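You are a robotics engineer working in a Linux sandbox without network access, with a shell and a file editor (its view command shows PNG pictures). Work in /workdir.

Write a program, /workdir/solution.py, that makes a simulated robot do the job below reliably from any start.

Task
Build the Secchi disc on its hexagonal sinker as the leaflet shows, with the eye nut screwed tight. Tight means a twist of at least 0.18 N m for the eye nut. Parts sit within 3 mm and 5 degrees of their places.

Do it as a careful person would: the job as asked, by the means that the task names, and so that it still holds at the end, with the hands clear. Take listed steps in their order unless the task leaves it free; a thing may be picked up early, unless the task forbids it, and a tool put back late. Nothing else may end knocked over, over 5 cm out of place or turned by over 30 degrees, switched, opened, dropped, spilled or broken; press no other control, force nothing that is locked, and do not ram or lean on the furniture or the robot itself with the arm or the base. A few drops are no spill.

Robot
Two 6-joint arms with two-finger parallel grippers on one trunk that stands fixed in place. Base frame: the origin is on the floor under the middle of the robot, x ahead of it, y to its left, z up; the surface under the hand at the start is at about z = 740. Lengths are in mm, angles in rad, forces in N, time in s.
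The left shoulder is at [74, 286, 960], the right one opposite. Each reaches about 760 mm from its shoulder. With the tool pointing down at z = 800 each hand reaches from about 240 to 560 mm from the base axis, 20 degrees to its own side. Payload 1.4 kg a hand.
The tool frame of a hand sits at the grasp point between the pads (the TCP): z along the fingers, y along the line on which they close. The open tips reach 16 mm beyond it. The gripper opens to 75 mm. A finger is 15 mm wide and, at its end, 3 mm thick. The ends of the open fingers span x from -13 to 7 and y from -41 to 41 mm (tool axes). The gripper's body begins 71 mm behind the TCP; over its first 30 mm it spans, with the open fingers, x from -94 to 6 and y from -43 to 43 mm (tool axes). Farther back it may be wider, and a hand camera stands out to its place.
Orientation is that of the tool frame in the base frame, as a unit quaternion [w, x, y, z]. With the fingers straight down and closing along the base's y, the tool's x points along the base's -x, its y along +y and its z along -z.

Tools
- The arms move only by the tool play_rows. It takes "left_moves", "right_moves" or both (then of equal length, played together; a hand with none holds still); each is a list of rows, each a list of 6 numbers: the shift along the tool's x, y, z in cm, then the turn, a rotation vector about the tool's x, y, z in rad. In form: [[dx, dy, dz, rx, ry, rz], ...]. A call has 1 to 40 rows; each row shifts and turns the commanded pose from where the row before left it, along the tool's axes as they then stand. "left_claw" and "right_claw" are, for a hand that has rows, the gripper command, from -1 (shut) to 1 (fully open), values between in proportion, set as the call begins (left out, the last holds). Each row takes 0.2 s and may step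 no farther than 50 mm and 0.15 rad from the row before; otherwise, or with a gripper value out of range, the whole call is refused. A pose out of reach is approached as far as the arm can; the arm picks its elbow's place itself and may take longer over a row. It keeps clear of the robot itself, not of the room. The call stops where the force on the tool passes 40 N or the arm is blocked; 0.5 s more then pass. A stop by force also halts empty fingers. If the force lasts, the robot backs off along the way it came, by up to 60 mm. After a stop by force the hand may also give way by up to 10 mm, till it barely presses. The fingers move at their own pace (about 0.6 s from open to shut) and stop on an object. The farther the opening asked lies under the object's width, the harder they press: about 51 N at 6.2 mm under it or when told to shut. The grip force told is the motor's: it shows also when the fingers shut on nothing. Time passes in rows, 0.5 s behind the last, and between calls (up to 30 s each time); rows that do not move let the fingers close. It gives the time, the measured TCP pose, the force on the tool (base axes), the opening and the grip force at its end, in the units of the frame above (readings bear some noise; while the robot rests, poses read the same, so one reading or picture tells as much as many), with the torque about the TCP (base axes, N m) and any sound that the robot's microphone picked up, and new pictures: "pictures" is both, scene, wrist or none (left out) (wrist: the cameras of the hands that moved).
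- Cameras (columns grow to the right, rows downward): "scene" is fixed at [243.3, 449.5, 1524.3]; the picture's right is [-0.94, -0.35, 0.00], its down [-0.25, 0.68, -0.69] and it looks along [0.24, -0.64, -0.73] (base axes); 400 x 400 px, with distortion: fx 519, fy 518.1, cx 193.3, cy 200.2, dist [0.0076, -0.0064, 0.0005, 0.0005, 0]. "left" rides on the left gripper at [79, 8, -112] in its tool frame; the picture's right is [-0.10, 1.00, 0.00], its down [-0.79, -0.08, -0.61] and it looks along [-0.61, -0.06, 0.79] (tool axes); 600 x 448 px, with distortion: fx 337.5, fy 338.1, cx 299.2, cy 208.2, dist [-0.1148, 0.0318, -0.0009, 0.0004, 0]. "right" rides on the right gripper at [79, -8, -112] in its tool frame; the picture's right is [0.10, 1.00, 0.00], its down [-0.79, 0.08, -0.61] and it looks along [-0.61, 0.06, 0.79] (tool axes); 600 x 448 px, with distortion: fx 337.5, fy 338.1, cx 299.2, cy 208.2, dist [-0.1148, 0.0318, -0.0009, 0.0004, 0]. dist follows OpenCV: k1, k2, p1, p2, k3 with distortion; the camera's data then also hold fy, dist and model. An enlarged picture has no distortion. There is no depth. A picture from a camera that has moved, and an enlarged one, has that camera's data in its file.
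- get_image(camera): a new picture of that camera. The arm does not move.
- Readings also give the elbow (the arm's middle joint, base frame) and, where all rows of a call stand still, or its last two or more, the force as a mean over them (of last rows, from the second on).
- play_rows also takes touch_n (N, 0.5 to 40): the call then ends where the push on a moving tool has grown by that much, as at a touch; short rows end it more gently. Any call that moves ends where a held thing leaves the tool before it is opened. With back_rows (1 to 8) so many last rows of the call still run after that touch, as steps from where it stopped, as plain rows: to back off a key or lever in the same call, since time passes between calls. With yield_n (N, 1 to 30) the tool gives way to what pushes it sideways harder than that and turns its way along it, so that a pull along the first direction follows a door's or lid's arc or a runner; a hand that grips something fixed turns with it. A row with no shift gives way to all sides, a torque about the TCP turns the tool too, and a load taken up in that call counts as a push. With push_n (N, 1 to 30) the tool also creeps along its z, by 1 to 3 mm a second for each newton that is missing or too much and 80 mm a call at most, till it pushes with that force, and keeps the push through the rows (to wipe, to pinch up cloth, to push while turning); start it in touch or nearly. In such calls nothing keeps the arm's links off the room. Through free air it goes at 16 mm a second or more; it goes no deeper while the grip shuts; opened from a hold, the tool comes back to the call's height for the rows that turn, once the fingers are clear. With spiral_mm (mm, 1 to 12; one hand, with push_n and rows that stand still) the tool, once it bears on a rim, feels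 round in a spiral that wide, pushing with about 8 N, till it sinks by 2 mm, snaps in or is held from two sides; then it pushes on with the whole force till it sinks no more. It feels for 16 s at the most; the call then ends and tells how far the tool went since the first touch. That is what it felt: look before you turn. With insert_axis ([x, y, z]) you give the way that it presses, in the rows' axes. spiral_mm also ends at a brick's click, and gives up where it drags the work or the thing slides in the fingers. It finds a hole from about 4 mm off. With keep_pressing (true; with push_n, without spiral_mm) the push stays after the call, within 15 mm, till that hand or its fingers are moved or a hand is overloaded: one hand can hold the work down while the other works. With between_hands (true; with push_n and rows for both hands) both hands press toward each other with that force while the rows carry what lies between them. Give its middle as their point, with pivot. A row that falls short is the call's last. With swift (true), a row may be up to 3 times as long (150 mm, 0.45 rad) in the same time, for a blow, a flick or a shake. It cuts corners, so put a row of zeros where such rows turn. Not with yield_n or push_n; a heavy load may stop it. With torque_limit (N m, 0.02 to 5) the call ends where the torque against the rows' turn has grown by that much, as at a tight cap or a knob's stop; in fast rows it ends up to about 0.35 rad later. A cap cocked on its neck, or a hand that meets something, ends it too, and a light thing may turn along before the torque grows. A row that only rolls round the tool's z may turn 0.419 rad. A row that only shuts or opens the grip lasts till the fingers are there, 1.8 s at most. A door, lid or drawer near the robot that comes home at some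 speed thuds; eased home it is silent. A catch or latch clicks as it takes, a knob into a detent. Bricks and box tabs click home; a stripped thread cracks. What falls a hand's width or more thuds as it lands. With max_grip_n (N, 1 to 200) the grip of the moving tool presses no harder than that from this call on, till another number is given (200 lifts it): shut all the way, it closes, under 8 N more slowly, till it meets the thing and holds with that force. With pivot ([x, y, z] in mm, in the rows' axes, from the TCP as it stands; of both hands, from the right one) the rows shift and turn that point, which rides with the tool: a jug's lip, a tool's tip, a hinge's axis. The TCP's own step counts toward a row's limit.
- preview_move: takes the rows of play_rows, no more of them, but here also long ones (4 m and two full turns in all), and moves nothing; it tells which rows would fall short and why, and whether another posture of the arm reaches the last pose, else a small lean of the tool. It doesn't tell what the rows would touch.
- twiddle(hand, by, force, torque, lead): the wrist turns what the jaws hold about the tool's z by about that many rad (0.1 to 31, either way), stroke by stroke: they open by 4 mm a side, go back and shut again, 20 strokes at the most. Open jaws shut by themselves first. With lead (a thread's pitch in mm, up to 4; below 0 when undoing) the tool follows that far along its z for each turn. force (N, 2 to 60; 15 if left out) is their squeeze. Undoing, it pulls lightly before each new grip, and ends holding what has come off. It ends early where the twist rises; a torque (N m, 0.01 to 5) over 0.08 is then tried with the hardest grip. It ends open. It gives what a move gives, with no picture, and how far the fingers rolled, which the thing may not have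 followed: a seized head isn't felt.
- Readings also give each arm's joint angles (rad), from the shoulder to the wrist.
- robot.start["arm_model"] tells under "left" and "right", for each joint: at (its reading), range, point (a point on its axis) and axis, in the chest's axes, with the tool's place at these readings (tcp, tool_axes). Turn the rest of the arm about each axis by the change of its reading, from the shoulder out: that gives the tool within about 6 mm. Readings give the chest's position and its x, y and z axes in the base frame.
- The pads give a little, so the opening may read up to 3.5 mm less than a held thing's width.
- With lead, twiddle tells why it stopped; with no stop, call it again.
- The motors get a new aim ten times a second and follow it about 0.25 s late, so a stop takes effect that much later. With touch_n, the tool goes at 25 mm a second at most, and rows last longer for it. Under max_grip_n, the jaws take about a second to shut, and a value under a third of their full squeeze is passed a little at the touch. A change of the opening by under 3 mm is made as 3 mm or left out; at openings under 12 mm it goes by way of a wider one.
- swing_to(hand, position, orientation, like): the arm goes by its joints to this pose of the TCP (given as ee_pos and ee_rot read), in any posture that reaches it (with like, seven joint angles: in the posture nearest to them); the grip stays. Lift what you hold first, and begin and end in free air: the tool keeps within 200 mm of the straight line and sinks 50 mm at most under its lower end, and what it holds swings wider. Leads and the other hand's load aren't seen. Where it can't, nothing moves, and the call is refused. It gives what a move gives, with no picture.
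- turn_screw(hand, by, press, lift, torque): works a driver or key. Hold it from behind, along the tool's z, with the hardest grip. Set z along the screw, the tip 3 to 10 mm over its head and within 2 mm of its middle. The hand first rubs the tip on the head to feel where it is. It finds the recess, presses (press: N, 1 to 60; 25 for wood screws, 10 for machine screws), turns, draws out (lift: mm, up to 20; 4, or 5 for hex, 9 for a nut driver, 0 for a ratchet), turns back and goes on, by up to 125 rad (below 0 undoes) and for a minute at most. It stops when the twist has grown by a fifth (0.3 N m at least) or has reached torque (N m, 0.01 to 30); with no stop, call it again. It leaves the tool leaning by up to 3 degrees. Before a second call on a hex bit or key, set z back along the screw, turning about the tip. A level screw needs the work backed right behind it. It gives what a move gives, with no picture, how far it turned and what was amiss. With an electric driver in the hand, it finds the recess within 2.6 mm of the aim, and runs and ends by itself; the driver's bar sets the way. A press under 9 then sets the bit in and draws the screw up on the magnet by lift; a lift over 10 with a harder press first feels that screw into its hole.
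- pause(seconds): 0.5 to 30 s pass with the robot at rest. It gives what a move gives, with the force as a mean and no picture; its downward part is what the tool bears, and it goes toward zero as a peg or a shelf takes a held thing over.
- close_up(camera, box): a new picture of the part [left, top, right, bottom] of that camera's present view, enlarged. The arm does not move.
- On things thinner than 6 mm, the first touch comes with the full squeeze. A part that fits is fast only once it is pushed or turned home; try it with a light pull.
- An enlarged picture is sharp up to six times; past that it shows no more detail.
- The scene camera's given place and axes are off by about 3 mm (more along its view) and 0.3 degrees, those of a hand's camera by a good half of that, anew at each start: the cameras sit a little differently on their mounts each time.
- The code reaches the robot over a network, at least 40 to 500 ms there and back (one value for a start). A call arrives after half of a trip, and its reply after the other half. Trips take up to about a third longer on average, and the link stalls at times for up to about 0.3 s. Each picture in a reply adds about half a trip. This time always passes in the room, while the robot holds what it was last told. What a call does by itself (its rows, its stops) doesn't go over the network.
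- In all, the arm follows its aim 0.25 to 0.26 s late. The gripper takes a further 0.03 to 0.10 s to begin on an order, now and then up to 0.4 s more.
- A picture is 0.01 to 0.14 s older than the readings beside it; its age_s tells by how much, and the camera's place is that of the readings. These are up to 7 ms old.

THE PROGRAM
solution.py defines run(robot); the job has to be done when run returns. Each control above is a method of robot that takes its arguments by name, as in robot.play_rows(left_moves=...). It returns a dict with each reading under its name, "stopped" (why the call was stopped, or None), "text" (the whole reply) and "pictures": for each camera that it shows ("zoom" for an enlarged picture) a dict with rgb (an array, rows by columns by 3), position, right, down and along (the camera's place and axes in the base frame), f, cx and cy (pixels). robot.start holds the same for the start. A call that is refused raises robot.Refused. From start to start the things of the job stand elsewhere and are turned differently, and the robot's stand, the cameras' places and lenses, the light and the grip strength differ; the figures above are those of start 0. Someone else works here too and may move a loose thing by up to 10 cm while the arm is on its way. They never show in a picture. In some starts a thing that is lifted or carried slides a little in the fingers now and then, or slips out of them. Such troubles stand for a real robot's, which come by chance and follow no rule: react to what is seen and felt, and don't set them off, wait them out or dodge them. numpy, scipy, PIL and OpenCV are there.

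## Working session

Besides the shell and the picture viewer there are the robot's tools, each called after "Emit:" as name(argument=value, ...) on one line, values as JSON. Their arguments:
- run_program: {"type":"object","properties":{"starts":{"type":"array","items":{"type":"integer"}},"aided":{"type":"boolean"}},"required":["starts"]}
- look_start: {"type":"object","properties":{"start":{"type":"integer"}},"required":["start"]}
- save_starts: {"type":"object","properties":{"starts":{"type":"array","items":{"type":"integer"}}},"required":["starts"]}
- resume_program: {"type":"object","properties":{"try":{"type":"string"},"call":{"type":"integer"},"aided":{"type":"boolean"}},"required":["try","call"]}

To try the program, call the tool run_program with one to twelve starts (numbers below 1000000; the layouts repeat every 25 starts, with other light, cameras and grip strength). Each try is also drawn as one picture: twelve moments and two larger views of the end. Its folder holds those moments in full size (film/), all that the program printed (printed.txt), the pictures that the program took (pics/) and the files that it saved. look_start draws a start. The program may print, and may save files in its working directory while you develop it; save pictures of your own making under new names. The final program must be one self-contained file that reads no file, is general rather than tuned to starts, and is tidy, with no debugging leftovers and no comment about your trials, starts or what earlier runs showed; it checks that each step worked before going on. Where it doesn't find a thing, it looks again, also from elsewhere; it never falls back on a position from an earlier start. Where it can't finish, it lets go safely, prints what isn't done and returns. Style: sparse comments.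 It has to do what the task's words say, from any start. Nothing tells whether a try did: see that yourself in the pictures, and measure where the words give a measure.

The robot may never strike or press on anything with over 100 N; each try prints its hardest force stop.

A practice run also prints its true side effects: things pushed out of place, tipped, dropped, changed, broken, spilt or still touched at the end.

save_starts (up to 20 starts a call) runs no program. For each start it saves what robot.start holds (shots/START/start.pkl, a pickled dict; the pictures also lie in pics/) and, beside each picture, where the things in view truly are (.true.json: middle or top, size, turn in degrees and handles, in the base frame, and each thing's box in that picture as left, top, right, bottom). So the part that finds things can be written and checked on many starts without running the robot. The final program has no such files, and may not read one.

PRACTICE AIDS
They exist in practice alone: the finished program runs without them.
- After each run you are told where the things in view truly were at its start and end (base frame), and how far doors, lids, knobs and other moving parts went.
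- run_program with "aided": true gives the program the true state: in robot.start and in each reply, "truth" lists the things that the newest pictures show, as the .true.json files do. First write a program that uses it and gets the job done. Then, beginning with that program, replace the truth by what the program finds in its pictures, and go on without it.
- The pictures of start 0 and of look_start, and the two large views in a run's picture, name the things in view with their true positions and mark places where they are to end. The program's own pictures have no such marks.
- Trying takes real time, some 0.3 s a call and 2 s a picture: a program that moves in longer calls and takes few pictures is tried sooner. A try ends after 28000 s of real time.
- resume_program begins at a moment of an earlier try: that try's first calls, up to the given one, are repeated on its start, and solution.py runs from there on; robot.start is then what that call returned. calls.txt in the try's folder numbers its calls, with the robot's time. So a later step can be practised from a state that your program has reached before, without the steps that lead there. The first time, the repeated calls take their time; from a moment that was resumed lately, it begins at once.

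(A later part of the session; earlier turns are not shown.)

```bash
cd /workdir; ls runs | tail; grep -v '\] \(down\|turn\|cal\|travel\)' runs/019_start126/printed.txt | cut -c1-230
```

```text
016_start123
017_start124
018_start124
018_start125
019_start126
019_start130
019_start131
019_start133
019_start137
019_start148
[0] mount right [-0.37  2.22  0.49] 0.94
[1] mount left [ 3.83 -1.82 -2.97] 0.86
[6] spot cushion [ -28.47 -173.23    0.  ] (1.0, array([ -26.68, -177.26,    4.15]), array([-0.01, -0.  ,  1.  ]))
[7] spot cushion [-58.12  89.66   0.  ] (1.0, array([-51.98,  85.16,   4.65]), array([-0.02,  0.  ,  1.  ]))
[8] spot collar [ -99.63 -171.25    0.  ] (0.98, array([ -95.2 , -177.36,    3.4 ]), array([0.01, 0.  , 1.  ]))
[9] spot eye nut [ -8.71 -68.47   0.  ] (0.69, array([-12.27, -54.71,   6.71]), array([-0.73,  0.62, -0.3 ]))
[17] STEP [] board [492.0, 30.0, 757.0] -90.0 cpu 6
[17] grasp cushion right 40.0 [-55.72  82.24  18.72] -0.06 0.51 48.0
[21] measure cushion 1.0 96 [-51.35  85.63   6.02] [-0.01 -0.01  1.  ] 0.0 ERR [0.6 0.6 2. ] yaw 110.0 tilt 0
[21] grasp cushion right 41.9 [-54.97  82.59  20.09] -0.05 0.51 48.0
[25] measure cushion 1.0 96 [-52.57  86.03   5.23] [-0.01 -0.01  1.  ] 0.0 ERR [-0.6  1.   1.2] yaw 110.0 tilt 0
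[25] miss [ 1.24  0.04 -9.69] [-4.4 -3.8  0.2]
[33] measure cushion 1.0 96 [-52.02  84.85   4.23] [-0.01 -0.01  1.  ] 0.0 ERR [-0.  -0.2  0.2] yaw 110.0 tilt 0
[33] miss [-0.05 -1.63 -0.02] [0.8 0.2 0.8]
[34] gap 30.8 16.3 [ 0.86 -0.93 -1.59] [-6.4 -5.6  1.8]
[37] held cushion 0.99 69 [ 2.65  0.81 12.13] [-0.5  -0.01 -0.86] 30.8 [-52.57  82.75  49.83] ERR [ 0.4 -1.2  2.8] yaw 110.0 tilt 0
[41] held cushion 0.95 73 [ 2.36 -2.25 12.13] [-0.5  -0.   -0.87] 30.8 [ -1.51  -1.81 102.9 ] ERR [-0.5 -1.8  0.9] yaw 103.0 tilt 0
[48] held cushion 0.96 75 [ 3.13  1.52 12.5 ] [-0.5   0.   -0.86] 30.8 [-2.86  4.   92.6 ] ERR [-1.9  2.   0.6] yaw 103.0 tilt 0
[60] held cushion 0.99 68 [ 2.74 -0.55 13.07] [-0.5   0.   -0.86] 30.8 [-0.02  0.16 94.02] ERR [-2.   1.2  0. ] yaw 103.0 tilt 1
[68] held cushion 0.99 69 [ 2.83 -0.31 12.81] [-0.5   0.   -0.86] 30.8 [ 0.31  0.18 90.29] ERR [-1.7  0.2  0.3] yaw 103.0 tilt 1
[68] try [0. 0.] [-0.02  0.15] [ 0.34  0.19 86.29]
[73] held cushion 0.99 68 [ 3.06 -0.79 12.83] [-0.5   0.   -0.86] 30.8 [-1.13 -1.48 93.75] ERR [-1.1 -0.5  0.7] yaw 103.0 tilt 1
[81] held cushion 0.99 69 [ 2.86 -0.32 12.92] [-0.5   0.   -0.86] 30.8 [-2.18  0.01 81.79] ERR [-1.2  0.   0.8] yaw 103.0 tilt 1
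[81] try [-1.69 -1.07] [-1.13 -1.49] [-2.21  0.02 77.79]
[96] measure cushion 0.9 96 [-0.11  0.59 34.16] [-0. -0.  1.] -7.4 ERR [-0.1  0.6  0.2] yaw 103.0 tilt 0
[96] STEP ['cushion'] board [492.0, 30.0, 757.0] -90.0 cpu 8
[96] grasp eye nut right -1.3 [ -9.42 -63.15  17.72] 0.4 0.5 63.75
[100] measure eye nut 0.89 148 [-12.79 -54.27   7.3 ] [-0.75  0.62 -0.23] -129.6 ERR [ 0.1  0.7 -0.2] yaw -130.0 tilt 104
[100] grasp eye nut right 0.6 [ -9.71 -62.75  18.22] 0.42 0.5 63.75
[105] measure eye nut 0.9 148 [-13.06 -54.52   7.22] [-0.75  0.62 -0.23] -129.7 ERR [-0.2  0.5 -0.3] yaw -130.0 tilt 104
[105] miss [ -0.89   0.08 -13.85] [ 1.6  1.1 -0.3]
[113] measure eye nut 0.86 127 [-13.46 -54.41   7.08] [-0.75  0.62 -0.23] -129.7 ERR [-0.6  0.6 -0.4] yaw -130.0 tilt 104
[113] miss [ 0.56 -0.01  1.24] [0.9 0.4 0.5]
[114] gap 49.3 26.5 [ 0.35 -0.16 -1.33] [-0.4 -0.5  0.8]
[117] held eye nut 0.74 120 [ 0.8   7.06 11.52] [0.03 0.97 0.22] 49.0 [-11.52 -56.22  52.54] ERR [ 1.  -0.7  0.9] yaw -131.0 tilt 101
[128] aside eye nut [-163.18   46.54   -0.24] [-0.69  0.69 -0.24] [1.75 1.47 0.61] ERR [-0.7 -0.9  0.3] yaw -132.0 tilt 103
[133] measure eye nut 0.84 148 [-162.25   47.61   -0.42] [-0.73  0.64 -0.24] -132.4 ERR [ 0.5 -0.5  0.2] yaw -132.0 tilt 104
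[133] STEP ['cushion'] board [492.0, 30.0, 757.0] -90.0 cpu 9
[138] grasp disc left 40.9 [ -5.68 211.    40.46] 0.07 0.63 42.0
[142] measure disc 0.87 136 [  0.55 210.01  29.01] [0. 0. 1.] -0.0 ERR [0.6 0.  0. ] yaw -90.0 tilt 0
[142] grasp disc left 40.9 [ -5.12 211.02  40.47] 0.07 0.63 42.0
[146] measure disc 0.88 144 [  0.84 210.47  29.21] [ 0. -0.  1.] -0.0 ERR [0.8 0.5 0.2] yaw -90.0 tilt 0
[146] miss [  0.29   0.89 -14.6 ] [ 3.3 -2.2  1.1]
[155] measure disc 0.88 147 [ -0.13 210.29  28.96] [ 0. -0.  1.] -0.0 ERR [-0.1  0.3 -0. ] yaw -90.0 tilt 0
[155] miss [-1.78 -0.08 -0.59] [1.5 0.6 2.5]
[164] measure disc 0.87 148 [ -0.02 210.08  29.41] [ 0. -0.  1.] 0.0 ERR [-0.   0.1  0.4] yaw -90.0 tilt 0
[164] miss [-0.16  0.01  0.07] [-1.4  0.4  1.5]
[165] gap 26.9 53.8 [0.34 0.31 0.02] [-0.5  0.4  1.1]
[167] STOPPED stopped in row 2 (left hand): the held thing left the tool; the commanded pose is now the measured one
Trying again: the disc slipped out
[170] STEP ['cushion'] board [492.0, 30.0, 757.0] -90.0 cpu 11
[174] spot disc [ 47.21 244.12   0.  ] (0.27, array([  0.11, 214.94,  31.48]), array([0.01, 0.07, 1.  ]))
[175] spot disc [-25.77 184.95   0.  ] (0.47, array([ -1.04, 210.06,  32.92]), array([-0.2 ,  0.02,  0.98]))
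[180] spot disc [ -5.98 136.78   0.  ] (0.27, array([ 12.87, 201.05,  35.41]), array([ 0.21, -0.02,  0.98]))
[181] spot disc [ 84.74 253.15   0.  ] (0.17, array([ 30.89, 237.05,  12.69]), array([-0.03,  0.  ,  1.  ]))
[184] spot disc [-57.29 185.64   0.  ] (0.2, array([  1.3 , 210.14,  34.6 ]), array([-0.16,  0.  ,  0.99]))
[189] spot disc [-38.29 176.     0.  ] (0.31, array([ -5.05, 203.63,  34.7 ]), array([0.15, 0.02, 0.99]))
[190] spot disc [ 65.86 266.39   0.  ] (0.18, array([ 20.62, 200.82,  36.  ]), array([ 0.09, -0.14,  0.99]))
[195] spot disc [-42.74 183.04   0.  ] (0.98, array([ -0.71, 209.47,  30.07]), array([-0.,  0.,  1.]))
[200] grasp disc left 40.9 [ -6.41 210.53  41.52] 0.06 0.63 42.0
[204] measure disc 0.89 136 [  1.64 209.59  28.9 ] [-0.  0.  1.] -0.6 ERR [ 0.6  0.6 -0.1] yaw -90.0 tilt 0
[204] grasp disc left 40.7 [ -4.03 210.66  40.36] 0.06 0.63 42.0
[208] measure disc 0.87 143 [  1.94 210.1   29.15] [ 0. -0.  1.] -0.4 ERR [0.9 1.1 0.2] yaw -90.0 tilt 0
[208] miss [  0.74   0.24 -13.95] [-1.2  0.6  1.3]
[213] measure disc 0.9 148 [  1.13 210.2   29.33] [ 0. -0.  1.] -0.5 ERR [0.1 1.2 0.3] yaw -90.0 tilt 0
[213] miss [-1.3  -0.59 -0.22] [0.9 0.2 1.6]
[214] gap 26.9 54.5 [1.2  0.26 0.39] [-0.4  0.8  1.2]
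[218] STOPPED stopped in row 2 (left hand): the held thing left the tool; the commanded pose is now the measured one
Trying again: the disc slipped out
[221] STEP ['cushion'] board [492.0, 30.0, 757.0] -90.0 cpu 24
[225] spot disc [ 45.25 246.09   0.  ] (0.33, array([ -3.63, 218.41,  35.67]), array([-0.12,  0.21,  0.97]))
[226] spot disc [-23.78 184.95   0.  ] (0.9, array([  0.33, 209.95,  30.34]), array([0.01, 0.  , 1.  ]))
[230] grasp disc left 40.7 [ -5.05 211.89  41.83] -0.09 0.63 42.0
[234] measure disc 0.88 137 [  0.98 209.65  28.94] [0. 0. 1.] 1.0 ERR [ 1.  -0.4 -0.1] yaw -89.0 tilt 0
[234] grasp disc left 40.6 [ -4.45 211.53  40.41] -0.09 0.63 42.0
[238] measure disc 0.91 142 [  1.13 209.48  29.19] [ 0. -0.  1.] 1.0 ERR [ 1.1 -0.5  0.2] yaw -89.0 tilt 0
[238] miss [  0.74   0.44 -13.54] [-0.1 -0.1  1.3]
[243] measure disc 0.87 143 [  1.4  209.74  29.1 ] [ 0. -0.  1.] 1.0 ERR [ 1.4 -0.3  0.1] yaw -89.0 tilt 0
[243] miss [-0.22  0.03 -0.23] [0.7 0.  1. ]
[244] gap 26.3 53.9 [ 0.28 -0.1   0.54] [-2.4  0.8  0.7]
[251] held disc 0.85 125 [ 2.13 -0.22 12.26] [-0.59  0.   -0.81] 26.3 [  0.98 208.89  71.95] ERR [ 1.  -1.1  2. ] yaw -89.0 tilt 0
[252] STOPPED stopped in row 6 (left hand): the held thing left the tool; the commanded pose is now the measured one
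Trying again: the left hand was stopped on its way
[255] STEP ['cushion'] board [492.0, 30.0, 757.0] -90.0 cpu 30
[259] spot disc [ 47.35 246.07   0.  ] (0.36, array([  0.82, 219.07,  30.11]), array([0.01, 0.11, 0.99]))
[263] spot disc [ -3.98 134.81   0.  ] (0.16, array([ 2.99, 97.44, 34.57]), array([-0.13, -0.15,  0.98]))
[264] spot disc [ 86.74 251.16   0.  ] (0.21, array([ 31.84, 236.31,  12.93]), array([-0.01,  0.  ,  1.  ]))
[267] spot disc [-55.24 185.68   0.  ] (0.3, array([  4.68, 207.17,  33.13]), array([-0.1 ,  0.21,  0.97]))
[272] spot disc [-40.22 176.03   0.  ] (0.2, array([ -3.45, 207.25,  34.7 ]), array([0.1 , 0.17, 0.98]))
[273] spot disc [ 65.91 264.47   0.  ] (0.1, array([ 43.15, 212.6 ,  36.33]), array([ 0.23, -0.01,  0.97]))
[278] spot disc [-42.66 183.07   0.  ] (0.7, array([ -0.03, 210.14,  29.91]), array([-0., -0.,  1.]))
[283] grasp disc left 37.3 [ -5.46 208.07  41.35] 0.62 0.63 42.0
[287] measure disc 0.91 136 [  0.75 210.55  29.79] [0. 0. 1.] -1.5 ERR [0.7 0.6 0.8] yaw -91.0 tilt 0
[287] grasp disc left 39.0 [ -4.89 211.71  41.26] 0.05 0.63 42.0
[290] measure disc 0.88 135 [  1.22 210.56  28.98] [0. 0. 1.] -1.5 ERR [ 1.2  0.6 -0. ] yaw -91.0 tilt 0
[290] grasp disc left 40.9 [ -4.43 211.72  40.44] 0.05 0.63 42.0
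[294] measure disc 0.89 141 [  1.31 209.97  29.07] [0. 0. 1.] -1.5 ERR [ 1.3 -0.   0.1] yaw -91.0 tilt 0
[294] miss [ -0.67  -0.23 -14.53] [-0.9 -0.1  1.7]
[300] measure disc 0.85 148 [  0.57 209.87  29.37] [ 0. -0.  1.] -1.6 ERR [ 0.6 -0.1  0.4] yaw -91.0 tilt 0
[300] miss [-1.35  0.31 -0.41] [ 1.5 -0.1  1.5]
[301] gap 26.9 53.5 [ 1.05 -0.38  0.  ] [ 0.  -0.4  1.1]
[308] held disc 0.86 133 [ 3.19  0.67 11.8 ] [-0.59 -0.   -0.8 ] 26.9 [  1.48 210.4   69.58] ERR [-0.5  0.4  0.6] yaw -92.0 tilt 0
[312] held disc 0.87 134 [ 2.72 -0.11 12.28] [-0.59 -0.   -0.8 ] 26.9 [  1.76  -1.28 138.05] ERR [0.8 0.7 1.1] yaw -90.0 tilt 1
[316] held disc 0.83 133 [ 3.08  0.13 11.99] [-0.59 -0.   -0.8 ] 26.9 [ -0.46   0.6  104.07] ERR [-0.5  0.6  1.1] yaw -90.0 tilt 0
[322] held disc 0.87 132 [ 3.04  0.12 11.83] [-0.59 -0.   -0.81] 26.9 [-0.13  0.7  92.32] ERR [-0.1  0.7  0.3] yaw -90.0 tilt 0
[322] try [0. 0.] [-0.45  0.63] [-0.1   0.73 79.32]
[336] measure disc 0.8 173 [-0.5   0.42 51.67] [0. 0. 1.] -0.1 ERR [-0.5  0.4  0.7] yaw -90.0 tilt 0
[336] STEP ['cushion', 'disc'] board [491.0, 30.0, 757.0] -90.0 cpu 42
[336] grasp cushion right 40.0 [ -31.33 -178.07   18.22] -0.07 0.51 48.0
[341] measure cushion 1.0 95 [ -26.77 -176.73    4.14] [-0. -0.  1.] 0.0 ERR [-0.8  0.3  0.1] yaw -29.0 tilt 0
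[341] grasp cushion right 42.0 [ -31.34 -177.54   18.24] -0.07 0.5 48.0
[346] measure cushion 1.0 96 [ -26.86 -176.49    3.82] [-0. -0.  1.] 0.0 ERR [-0.9  0.5 -0.2] yaw -29.0 tilt 0
[346] miss [ -1.4    0.37 -14.38] [ 4.9  1.7 -3.3]
[353] measure cushion 0.97 96 [ -26.52 -176.6     3.16] [-0.01 -0.    1.  ] -0.0 ERR [-0.5  0.4 -0.8] yaw -29.0 tilt 0
[353] miss [2.49 0.62 1.43] [-1.3 -0.4 -0.4]
[363] measure cushion 0.99 96 [ -26.82 -176.16    3.26] [-0.01 -0.    1.  ] -0.0 ERR [-0.8  0.8 -0.7] yaw -29.0 tilt 0
[363] miss [-0.08  0.46 -0.36] [-1.1 -1.1  0.9]
[364] gap 31.1 16.2 [1.04 0.42 0.27] [-0.7 -0.1  0.8]
[366] held cushion 1.0 73 [ 4.77 -0.25 14.29] [-0.49  0.01 -0.87] 31.1 [ -29.29 -177.45   42.78] ERR [-0.3  0.6 -0.2] yaw -29.0 tilt 1
[370] held cushion 0.98 73 [ 5.08 -0.07 13.19] [-0.5   0.01 -0.87] 31.1 [  5.95  -3.41 109.49] ERR [-1.  -0.4  1.5] yaw -7.0 tilt 0
[374] held cushion 0.99 73 [ 5.33 -0.27 12.92] [-0.5   0.01 -0.87] 31.1 [ 0.9  -1.54 93.21] ERR [-1.1 -1.5  1.2] yaw -6.0 tilt 1
[381] held cushion 0.99 73 [ 5.23 -0.22 13.2 ] [-0.5   0.01 -0.87] 31.1 [-0.16  0.55 94.12] ERR [-1.2 -1.4  1.1] yaw -6.0 tilt 1
[389] held cushion 0.99 72 [ 5.97 -0.51 12.55] [-0.51  0.01 -0.86] 30.8 [-0.4  -0.53 90.69] ERR [-2.4 -1.5  0.7] yaw -6.0 tilt 1
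[389] try [0. 0.] [-0.14  0.56] [-0.43 -0.53 86.69]
[396] held cushion 0.99 72 [ 5.58 -0.41 12.29] [-0.51  0.01 -0.86] 30.8 [ 2.57  0.39 94.99] ERR [-2.4 -1.6  2. ] yaw -6.0 tilt 1
[401] held cushion 0.99 73 [ 5.72 -0.31 12.49] [-0.51  0.01 -0.86] 30.8 [ 1.79  0.82 92.78] ERR [-2.2 -1.2  1.8] yaw -6.0 tilt 1
[408] held cushion 0.98 73 [ 6.16 -0.37 12.29] [-0.53  0.02 -0.85] 30.8 [ 1.67  1.31 91.99] ERR [-2.3 -1.7  1. ] yaw -6.0 tilt 0
[408] try [1.68 1.08] [1.78 0.81] [ 1.62  1.26 88.  ]
[413] held cushion 1.0 72 [ 6.2   0.21 12.63] [-0.53  0.02 -0.85] 30.8 [-1.99 -0.6  94.28] ERR [-2.  -1.6  1.3] yaw -6.0 tilt 1
[421] held cushion 0.99 73 [ 5.62 -0.37 12.13] [-0.53  0.02 -0.85] 30.8 [-1.87 -1.49 82.08] ERR [-1.9 -1.5  1.1] yaw -6.0 tilt 1
[421] try [-2.1  -1.35] [-2.01 -0.6 ] [-1.88 -1.47 78.08]
[433] measure cushion 0.95 96 [-0.04 -0.24 62.36] [-0.01 -0.01  1.  ] 22.9 ERR [-0.  -0.2  0.4] yaw -5.0 tilt 0
[433] STEP ['cushion', 'disc', 'cushion'] board [491.0, 30.0, 757.0] -90.0 cpu 44
[433] grasp collar right 38.0 [ -99.38 -178.87   17.75] 0.06 0.49 44.0
[437] measure collar 0.98 98 [ -95.42 -175.78    4.05] [-0.01 -0.01  1.  ] -0.0 ERR [-0.4  0.2  0. ] yaw 22.0 tilt 0
[437] grasp collar right 41.4 [ -99.85 -177.42   17.75] 0.05 0.51 44.0
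[441] measure collar 1.0 98 [ -95.26 -175.75    4.02] [-0.01 -0.01  1.  ] -0.0 ERR [-0.3  0.3  0. ] yaw 22.0 tilt 0
[441] miss [ -1.73   0.48 -12.45] [0.9 0.6 0.8]
[445] measure collar 0.96 98 [ -95.36 -175.63    3.88] [0.01 0.01 1.  ] -0.0 ERR [-0.4  0.4 -0.1] yaw 22.0 tilt 0
[445] miss [0.47 0.26 0.11] [-2.8 -1.9  3. ]
[446] gap 28.0 26.4 [-0.46 -0.24  0.09] [ 0.1 -0.7  0.7]
[448] held collar 1.0 69 [ 2.81 -0.37 13.82] [-0.5   0.01 -0.87] 28.0 [ -99.04 -176.4    45.  ] ERR [-1.   0.6  0. ] yaw 22.0 tilt 1
[452] held collar 0.99 69 [ 2.53 -0.67 13.88] [-0.49  0.02 -0.87] 28.0 [  4.04  -0.88 106.3 ] ERR [-1.   0.1  0.3] yaw 34.0 tilt 1
[457] held collar 1.0 68 [ 2.13 -0.38 14.41] [-0.48  0.   -0.88] 28.0 [ 0.99  0.05 93.26] ERR [-0.   0.1  0.3] yaw 34.0 tilt 1
[468] held collar 0.99 68 [ 1.92 -0.35 14.59] [-0.48  0.   -0.88] 28.0 [-0.05  0.12 93.51] ERR [-0.   0.1 -0.5] yaw 34.0 tilt 1
[476] held collar 0.99 70 [ 2.06 -0.5  14.84] [-0.48  0.   -0.88] 28.0 [ 0.11 -0.04 81.8 ] ERR [ 0.1 -0.  -0.2] yaw 34.0 tilt 1
[476] try [0. 0.] [-0.05  0.13] [ 0.13 -0.03 77.3 ]
[486] measure collar 0.84 98 [-0.37 -0.29 71.02] [-0.01 -0.01  1.  ] 12.4 ERR [-0.4 -0.3  1. ] yaw 34.0 tilt 0
[486] STEP ['cushion', 'disc', 'cushion', 'collar'] board [491.0, 30.0, 757.0] -90.0 cpu 46
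[486] grasp eye nut left 27.8 [-165.59   53.52    9.37] -0.26 0.75 49.5
[491] measure eye nut 0.85 143 [-161.66   47.19   -0.28] [-0.74  0.63 -0.23] -132.3 ERR [ 0.1 -0.9  0.2] yaw -132.0 tilt 104
[491] grasp eye nut left 29.1 [-164.83   53.2     9.69] -0.25 0.75 49.5
[494] measure eye nut 0.84 143 [-161.67   47.31   -0.28] [-0.74  0.63 -0.24] -132.1 ERR [ 0.1 -0.8  0.2] yaw -132.0 tilt 104
[494] miss [  0.52  -0.57 -14.04] [-0.3 -0.4  1.1]
[505] measure eye nut 0.82 143 [-161.23   46.67   -1.08] [-0.74  0.63 -0.24] -132.1 ERR [ 0.6 -1.4 -0.5] yaw -132.0 tilt 104
[505] miss [ 0.39  0.05 -1.08] [-6.9  7.5 16.1]
[506] gap 33.6 32.4 [ 7.42 -4.23  0.52] [-0.4  2.4  6.9]
[509] held eye nut 0.56 105 [ 3.17 -2.79  4.41] [ 0.61 -0.28 -0.74] 33.6 [-158.53   45.     48.23] ERR [-6.8  1.6  3.6] yaw -132.0 tilt 103
[517] aside eye nut [-192.42   41.08   30.12] [-0.2  -0.14  0.97] [-2.37 -3.86  4.83] ERR [-1.2 -2.   4.8] yaw -43.0 tilt 40
[521] gone eye nut ERR [34.6 30.4 23.5] yaw -43.0 tilt 104
[522] spot eye nut [-223.76   19.08   -8.  ] (0.81, array([-226.36,    9.84,   -1.48]), array([-0.65, -0.72, -0.24]))
[523] measure eye nut 0.89 146 [-226.39    9.88   -1.41] [-0.65 -0.72 -0.25] -43.7 ERR [-1.2 -0.4 -0.8] yaw -43.0 tilt 104
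[523] STEP ['cushion', 'disc', 'cushion', 'collar'] board [491.0, 30.0, 757.0] -90.0 cpu 48
[523] grasp eye nut right 5.1 [-217.8    12.6     9.72] 1.48 0.5 63.75
[528] measure eye nut 0.89 147 [-226.11   10.19   -0.8 ] [-0.66 -0.71 -0.24] -44.1 ERR [-0.8 -0.2 -0.2] yaw -43.0 tilt 104
[528] grasp eye nut right 7.8 [-217.48   12.78   10.12] 1.47 0.5 63.75
[533] measure eye nut 0.91 148 [-225.89   10.22   -0.72] [-0.64 -0.73 -0.23] -42.9 ERR [-0.7 -0.1 -0.2] yaw -43.0 tilt 104
[533] miss [ -0.2    1.01 -14.3 ] [ 0.5  0.4 -1.1]
[548] measure eye nut 0.93 120 [-226.35   10.57   -1.18] [-0.67 -0.7  -0.25] -44.7 ERR [-1.   0.1 -0.6] yaw -43.0 tilt 104
[548] miss [ 0.55 -0.04  1.23] [-0.8 -1.4  1.8]
[549] gap 49.6 26.3 [ 0.16 -0.61 -1.22] [-1.7 -1.8  2.3]
[552] held eye nut 0.85 108 [ 0.43  8.52 11.07] [0.12 0.97 0.2 ] 49.3 [-225.37   10.27   45.47] ERR [-0.1  1.   0. ] yaw -43.0 tilt 104
[560] aside eye nut [-189.82  -29.34   -1.04] [-0.7   0.67 -0.24] [ 0.17  0.65 -0.24] ERR [-1.3  0.3 -0.5] yaw -135.0 tilt 104
[564] measure eye nut 0.86 148 [-188.58  -29.99   -0.89] [-0.7   0.68 -0.24] -135.5 ERR [-0.1 -0.4 -0.3] yaw -135.0 tilt 104
[564] STEP ['cushion', 'disc', 'cushion', 'collar'] board [491.0, 30.0, 757.0] -90.0 cpu 49
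[564] grasp eye nut left 27.6 [-191.6   -23.91    9.1 ] -0.13 0.75 49.5
[568] measure eye nut 0.83 143 [-188.51  -30.56   -0.46] [-0.7   0.67 -0.23] -135.4 ERR [ 0.1 -0.9  0. ] yaw -135.0 tilt 104
[568] grasp eye nut left 28.4 [-191.29  -24.36    9.85] -0.13 0.75 49.5
[571] measure eye nut 0.83 143 [-188.88  -30.31   -0.08] [-0.7   0.67 -0.23] -135.2 ERR [-0.3 -0.7  0.4] yaw -135.0 tilt 104
[571] miss [ -0.57  -0.61 -16.26] [-1.3  1.1  3.6]
[580] measure eye nut 0.84 142 [-188.39  -30.05   -0.71] [-0.7   0.67 -0.23] -135.3 ERR [ 0.2 -0.4 -0.2] yaw -135.0 tilt 104
[580] miss [ 1.01  0.82 -0.97] [-8.1 11.2 17.2]
[581] gap 33.3 26.9 [ 5.96 -7.99  0.54] [-3.7  4.2  5.8]
[584] held eye nut 0.57 97 [ 3.07 -0.83 -1.35] [ 0.42 -0.3  -0.85] 33.3 [-188.78  -28.16   54.83] ERR [-5.4  4.5  7.8] yaw -134.0 tilt 103
Trying again: there is no free place for the eye nut
[585] STEP ['cushion', 'disc', 'cushion', 'collar'] board [491.0, 30.0, 757.0] -90.0 cpu 51
Trying again: there is no free place for the eye nut
[586] STEP ['cushion', 'disc', 'cushion', 'collar'] board [491.0, 30.0, 757.0] -90.0 cpu 52
Trying again: there is no free place for the eye nut
[587] STEP ['cushion', 'disc', 'cushion', 'collar'] board [491.0, 30.0, 757.0] -90.0 cpu 53
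Trying again: there is no free place for the eye nut
[588] STEP ['cushion', 'disc', 'cushion', 'collar'] board [491.0, 30.0, 757.0] -90.0 cpu 54
Trying again: there is no free place for the eye nut
[589] STEP ['cushion', 'disc', 'cushion', 'collar'] board [491.0, 30.0, 757.0] -90.0 cpu 55
Trying again: there is no free place for the eye nut
[590] STEP ['cushion', 'disc', 'cushion', 'collar'] board [491.0, 30.0, 757.0] -90.0 cpu 56
Trying again: there is no free place for the eye nut
[591] STEP ['cushion', 'disc', 'cushion', 'collar'] board [491.0, 30.0, 757.0] -90.0 cpu 57
Trying again: there is no free place for the eye nut
[592] STEP ['cushion', 'disc', 'cushion', 'collar'] board [491.0, 30.0, 757.0] -90.0 cpu 58
Trying again: there is no free place for the eye nut
[593] STEP ['cushion', 'disc', 'cushion', 'collar'] board [491.0, 30.0, 757.0] -90.0 cpu 59
Trying again: there is no free place for the eye nut
[594] STEP ['cushion', 'disc', 'cushion', 'collar'] board [491.0, 30.0, 757.0] -90.0 cpu 60
Trying again: there is no free place for the eye nut
[595] STEP ['cushion', 'disc', 'cushion', 'collar'] board [491.0, 30.0, 757.0] -90.0 cpu 61
Trying again: there is no free place for the eye nut
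[596] STEP ['cushion', 'disc', 'cushion', 'collar'] board [491.0, 30.0, 757.0] -90.0 cpu 62
Trying again: there is no free place for the eye nut
[597] STEP ['cushion', 'disc', 'cushion', 'collar'] board [491.0, 30.0, 757.0] -90.0 cpu 62
Trying again: there is no free place for the eye nut
[603] STEP ['cushion', 'disc', 'cushion', 'collar'] board [491.0, 30.0, 757.0] -90.0 cpu 63
Trying again: there is no free place for the eye nut
[609] STEP ['cushion', 'disc', 'cushion', 'collar'] board [491.0, 30.0, 757.0] -90.0 cpu 64
Trying again: there is no free place for the eye nut
[615] STEP ['cushion', 'disc', 'cushion', 'collar'] board [491.0, 30.0, 757.0] -90.0 cpu 65
Trying again: there is no free place for the eye nut
[621] STEP ['cushion', 'disc', 'cushion', 'collar'] board [491.0, 30.0, 757.0] -90.0 cpu 67
Trying again: there is no free place for the eye nut
[627] STEP ['cushion', 'disc', 'cushion', 'collar'] board [491.0, 30.0, 757.0] -90.0 cpu 68
Trying again: there is no free place for the eye nut
[633] STEP ['cushion', 'disc', 'cushion', 'collar'] board [491.0, 30.0, 757.0] -90.0 cpu 69
Trying again: there is no free place for the eye nut
[639] STEP ['cushion', 'disc', 'cushion', 'collar'] board [491.0, 30.0, 757.0] -90.0 cpu 70
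Trying again: there is no free place for the eye nut
[645] STEP ['cushion', 'disc', 'cushion', 'collar'] board [491.0, 30.0, 757.0] -90.0 cpu 71
Trying again: there is no free place for the eye nut
[651] STEP ['cushion', 'disc', 'cushion', 'collar'] board [491.0, 30.0, 757.0] -90.0 cpu 72
Trying again: there is no free place for the eye nut
[657] STEP ['cushion', 'disc', 'cushion', 'collar'] board [491.0, 30.0, 757.0] -90.0 cpu 73
Trying again: there is no free place for the eye nut
[663] STEP ['cushion', 'disc', 'cushion', 'collar'] board [491.0, 30.0, 757.0] -90.0 cpu 74
Trying again: there is no free place for the eye nut
[669] STEP ['cushion', 'disc', 'cushion', 'collar'] board [491.0, 30.0, 757.0] -90.0 cpu 75
Trying again: there is no free place for the eye nut
[675] STEP ['cushion', 'disc', 'cushion', 'collar'] board [491.0, 30.0, 757.0] -90.0 cpu 76
Trying again: there is no free place for the eye nut
[681] STEP ['cushion', 'disc', 'cushion', 'collar'] board [491.0, 30.0, 757.0] -90.0 cpu 77
Trying again: there is no free place for the eye nut
[687] STEP ['cushion', 'disc', 'cushion', 'collar'] board [491.0, 30.0, 757.0] -90.0 cpu 78
Trying again: there is no free place for the eye nut
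[693] STEP ['cushion', 'disc', 'cushion', 'collar'] board [491.0, 30.0, 757.0] -90.0 cpu 79
Trying again: there is no free place for the eye nut
[770] STOPPED stopped in row 3 (left hand): the arm was blocked (hand on something outside); the commanded pose is now the measured one
Not done: not on the sinker: eye nut
Not done: the eye nut is not tight.
```

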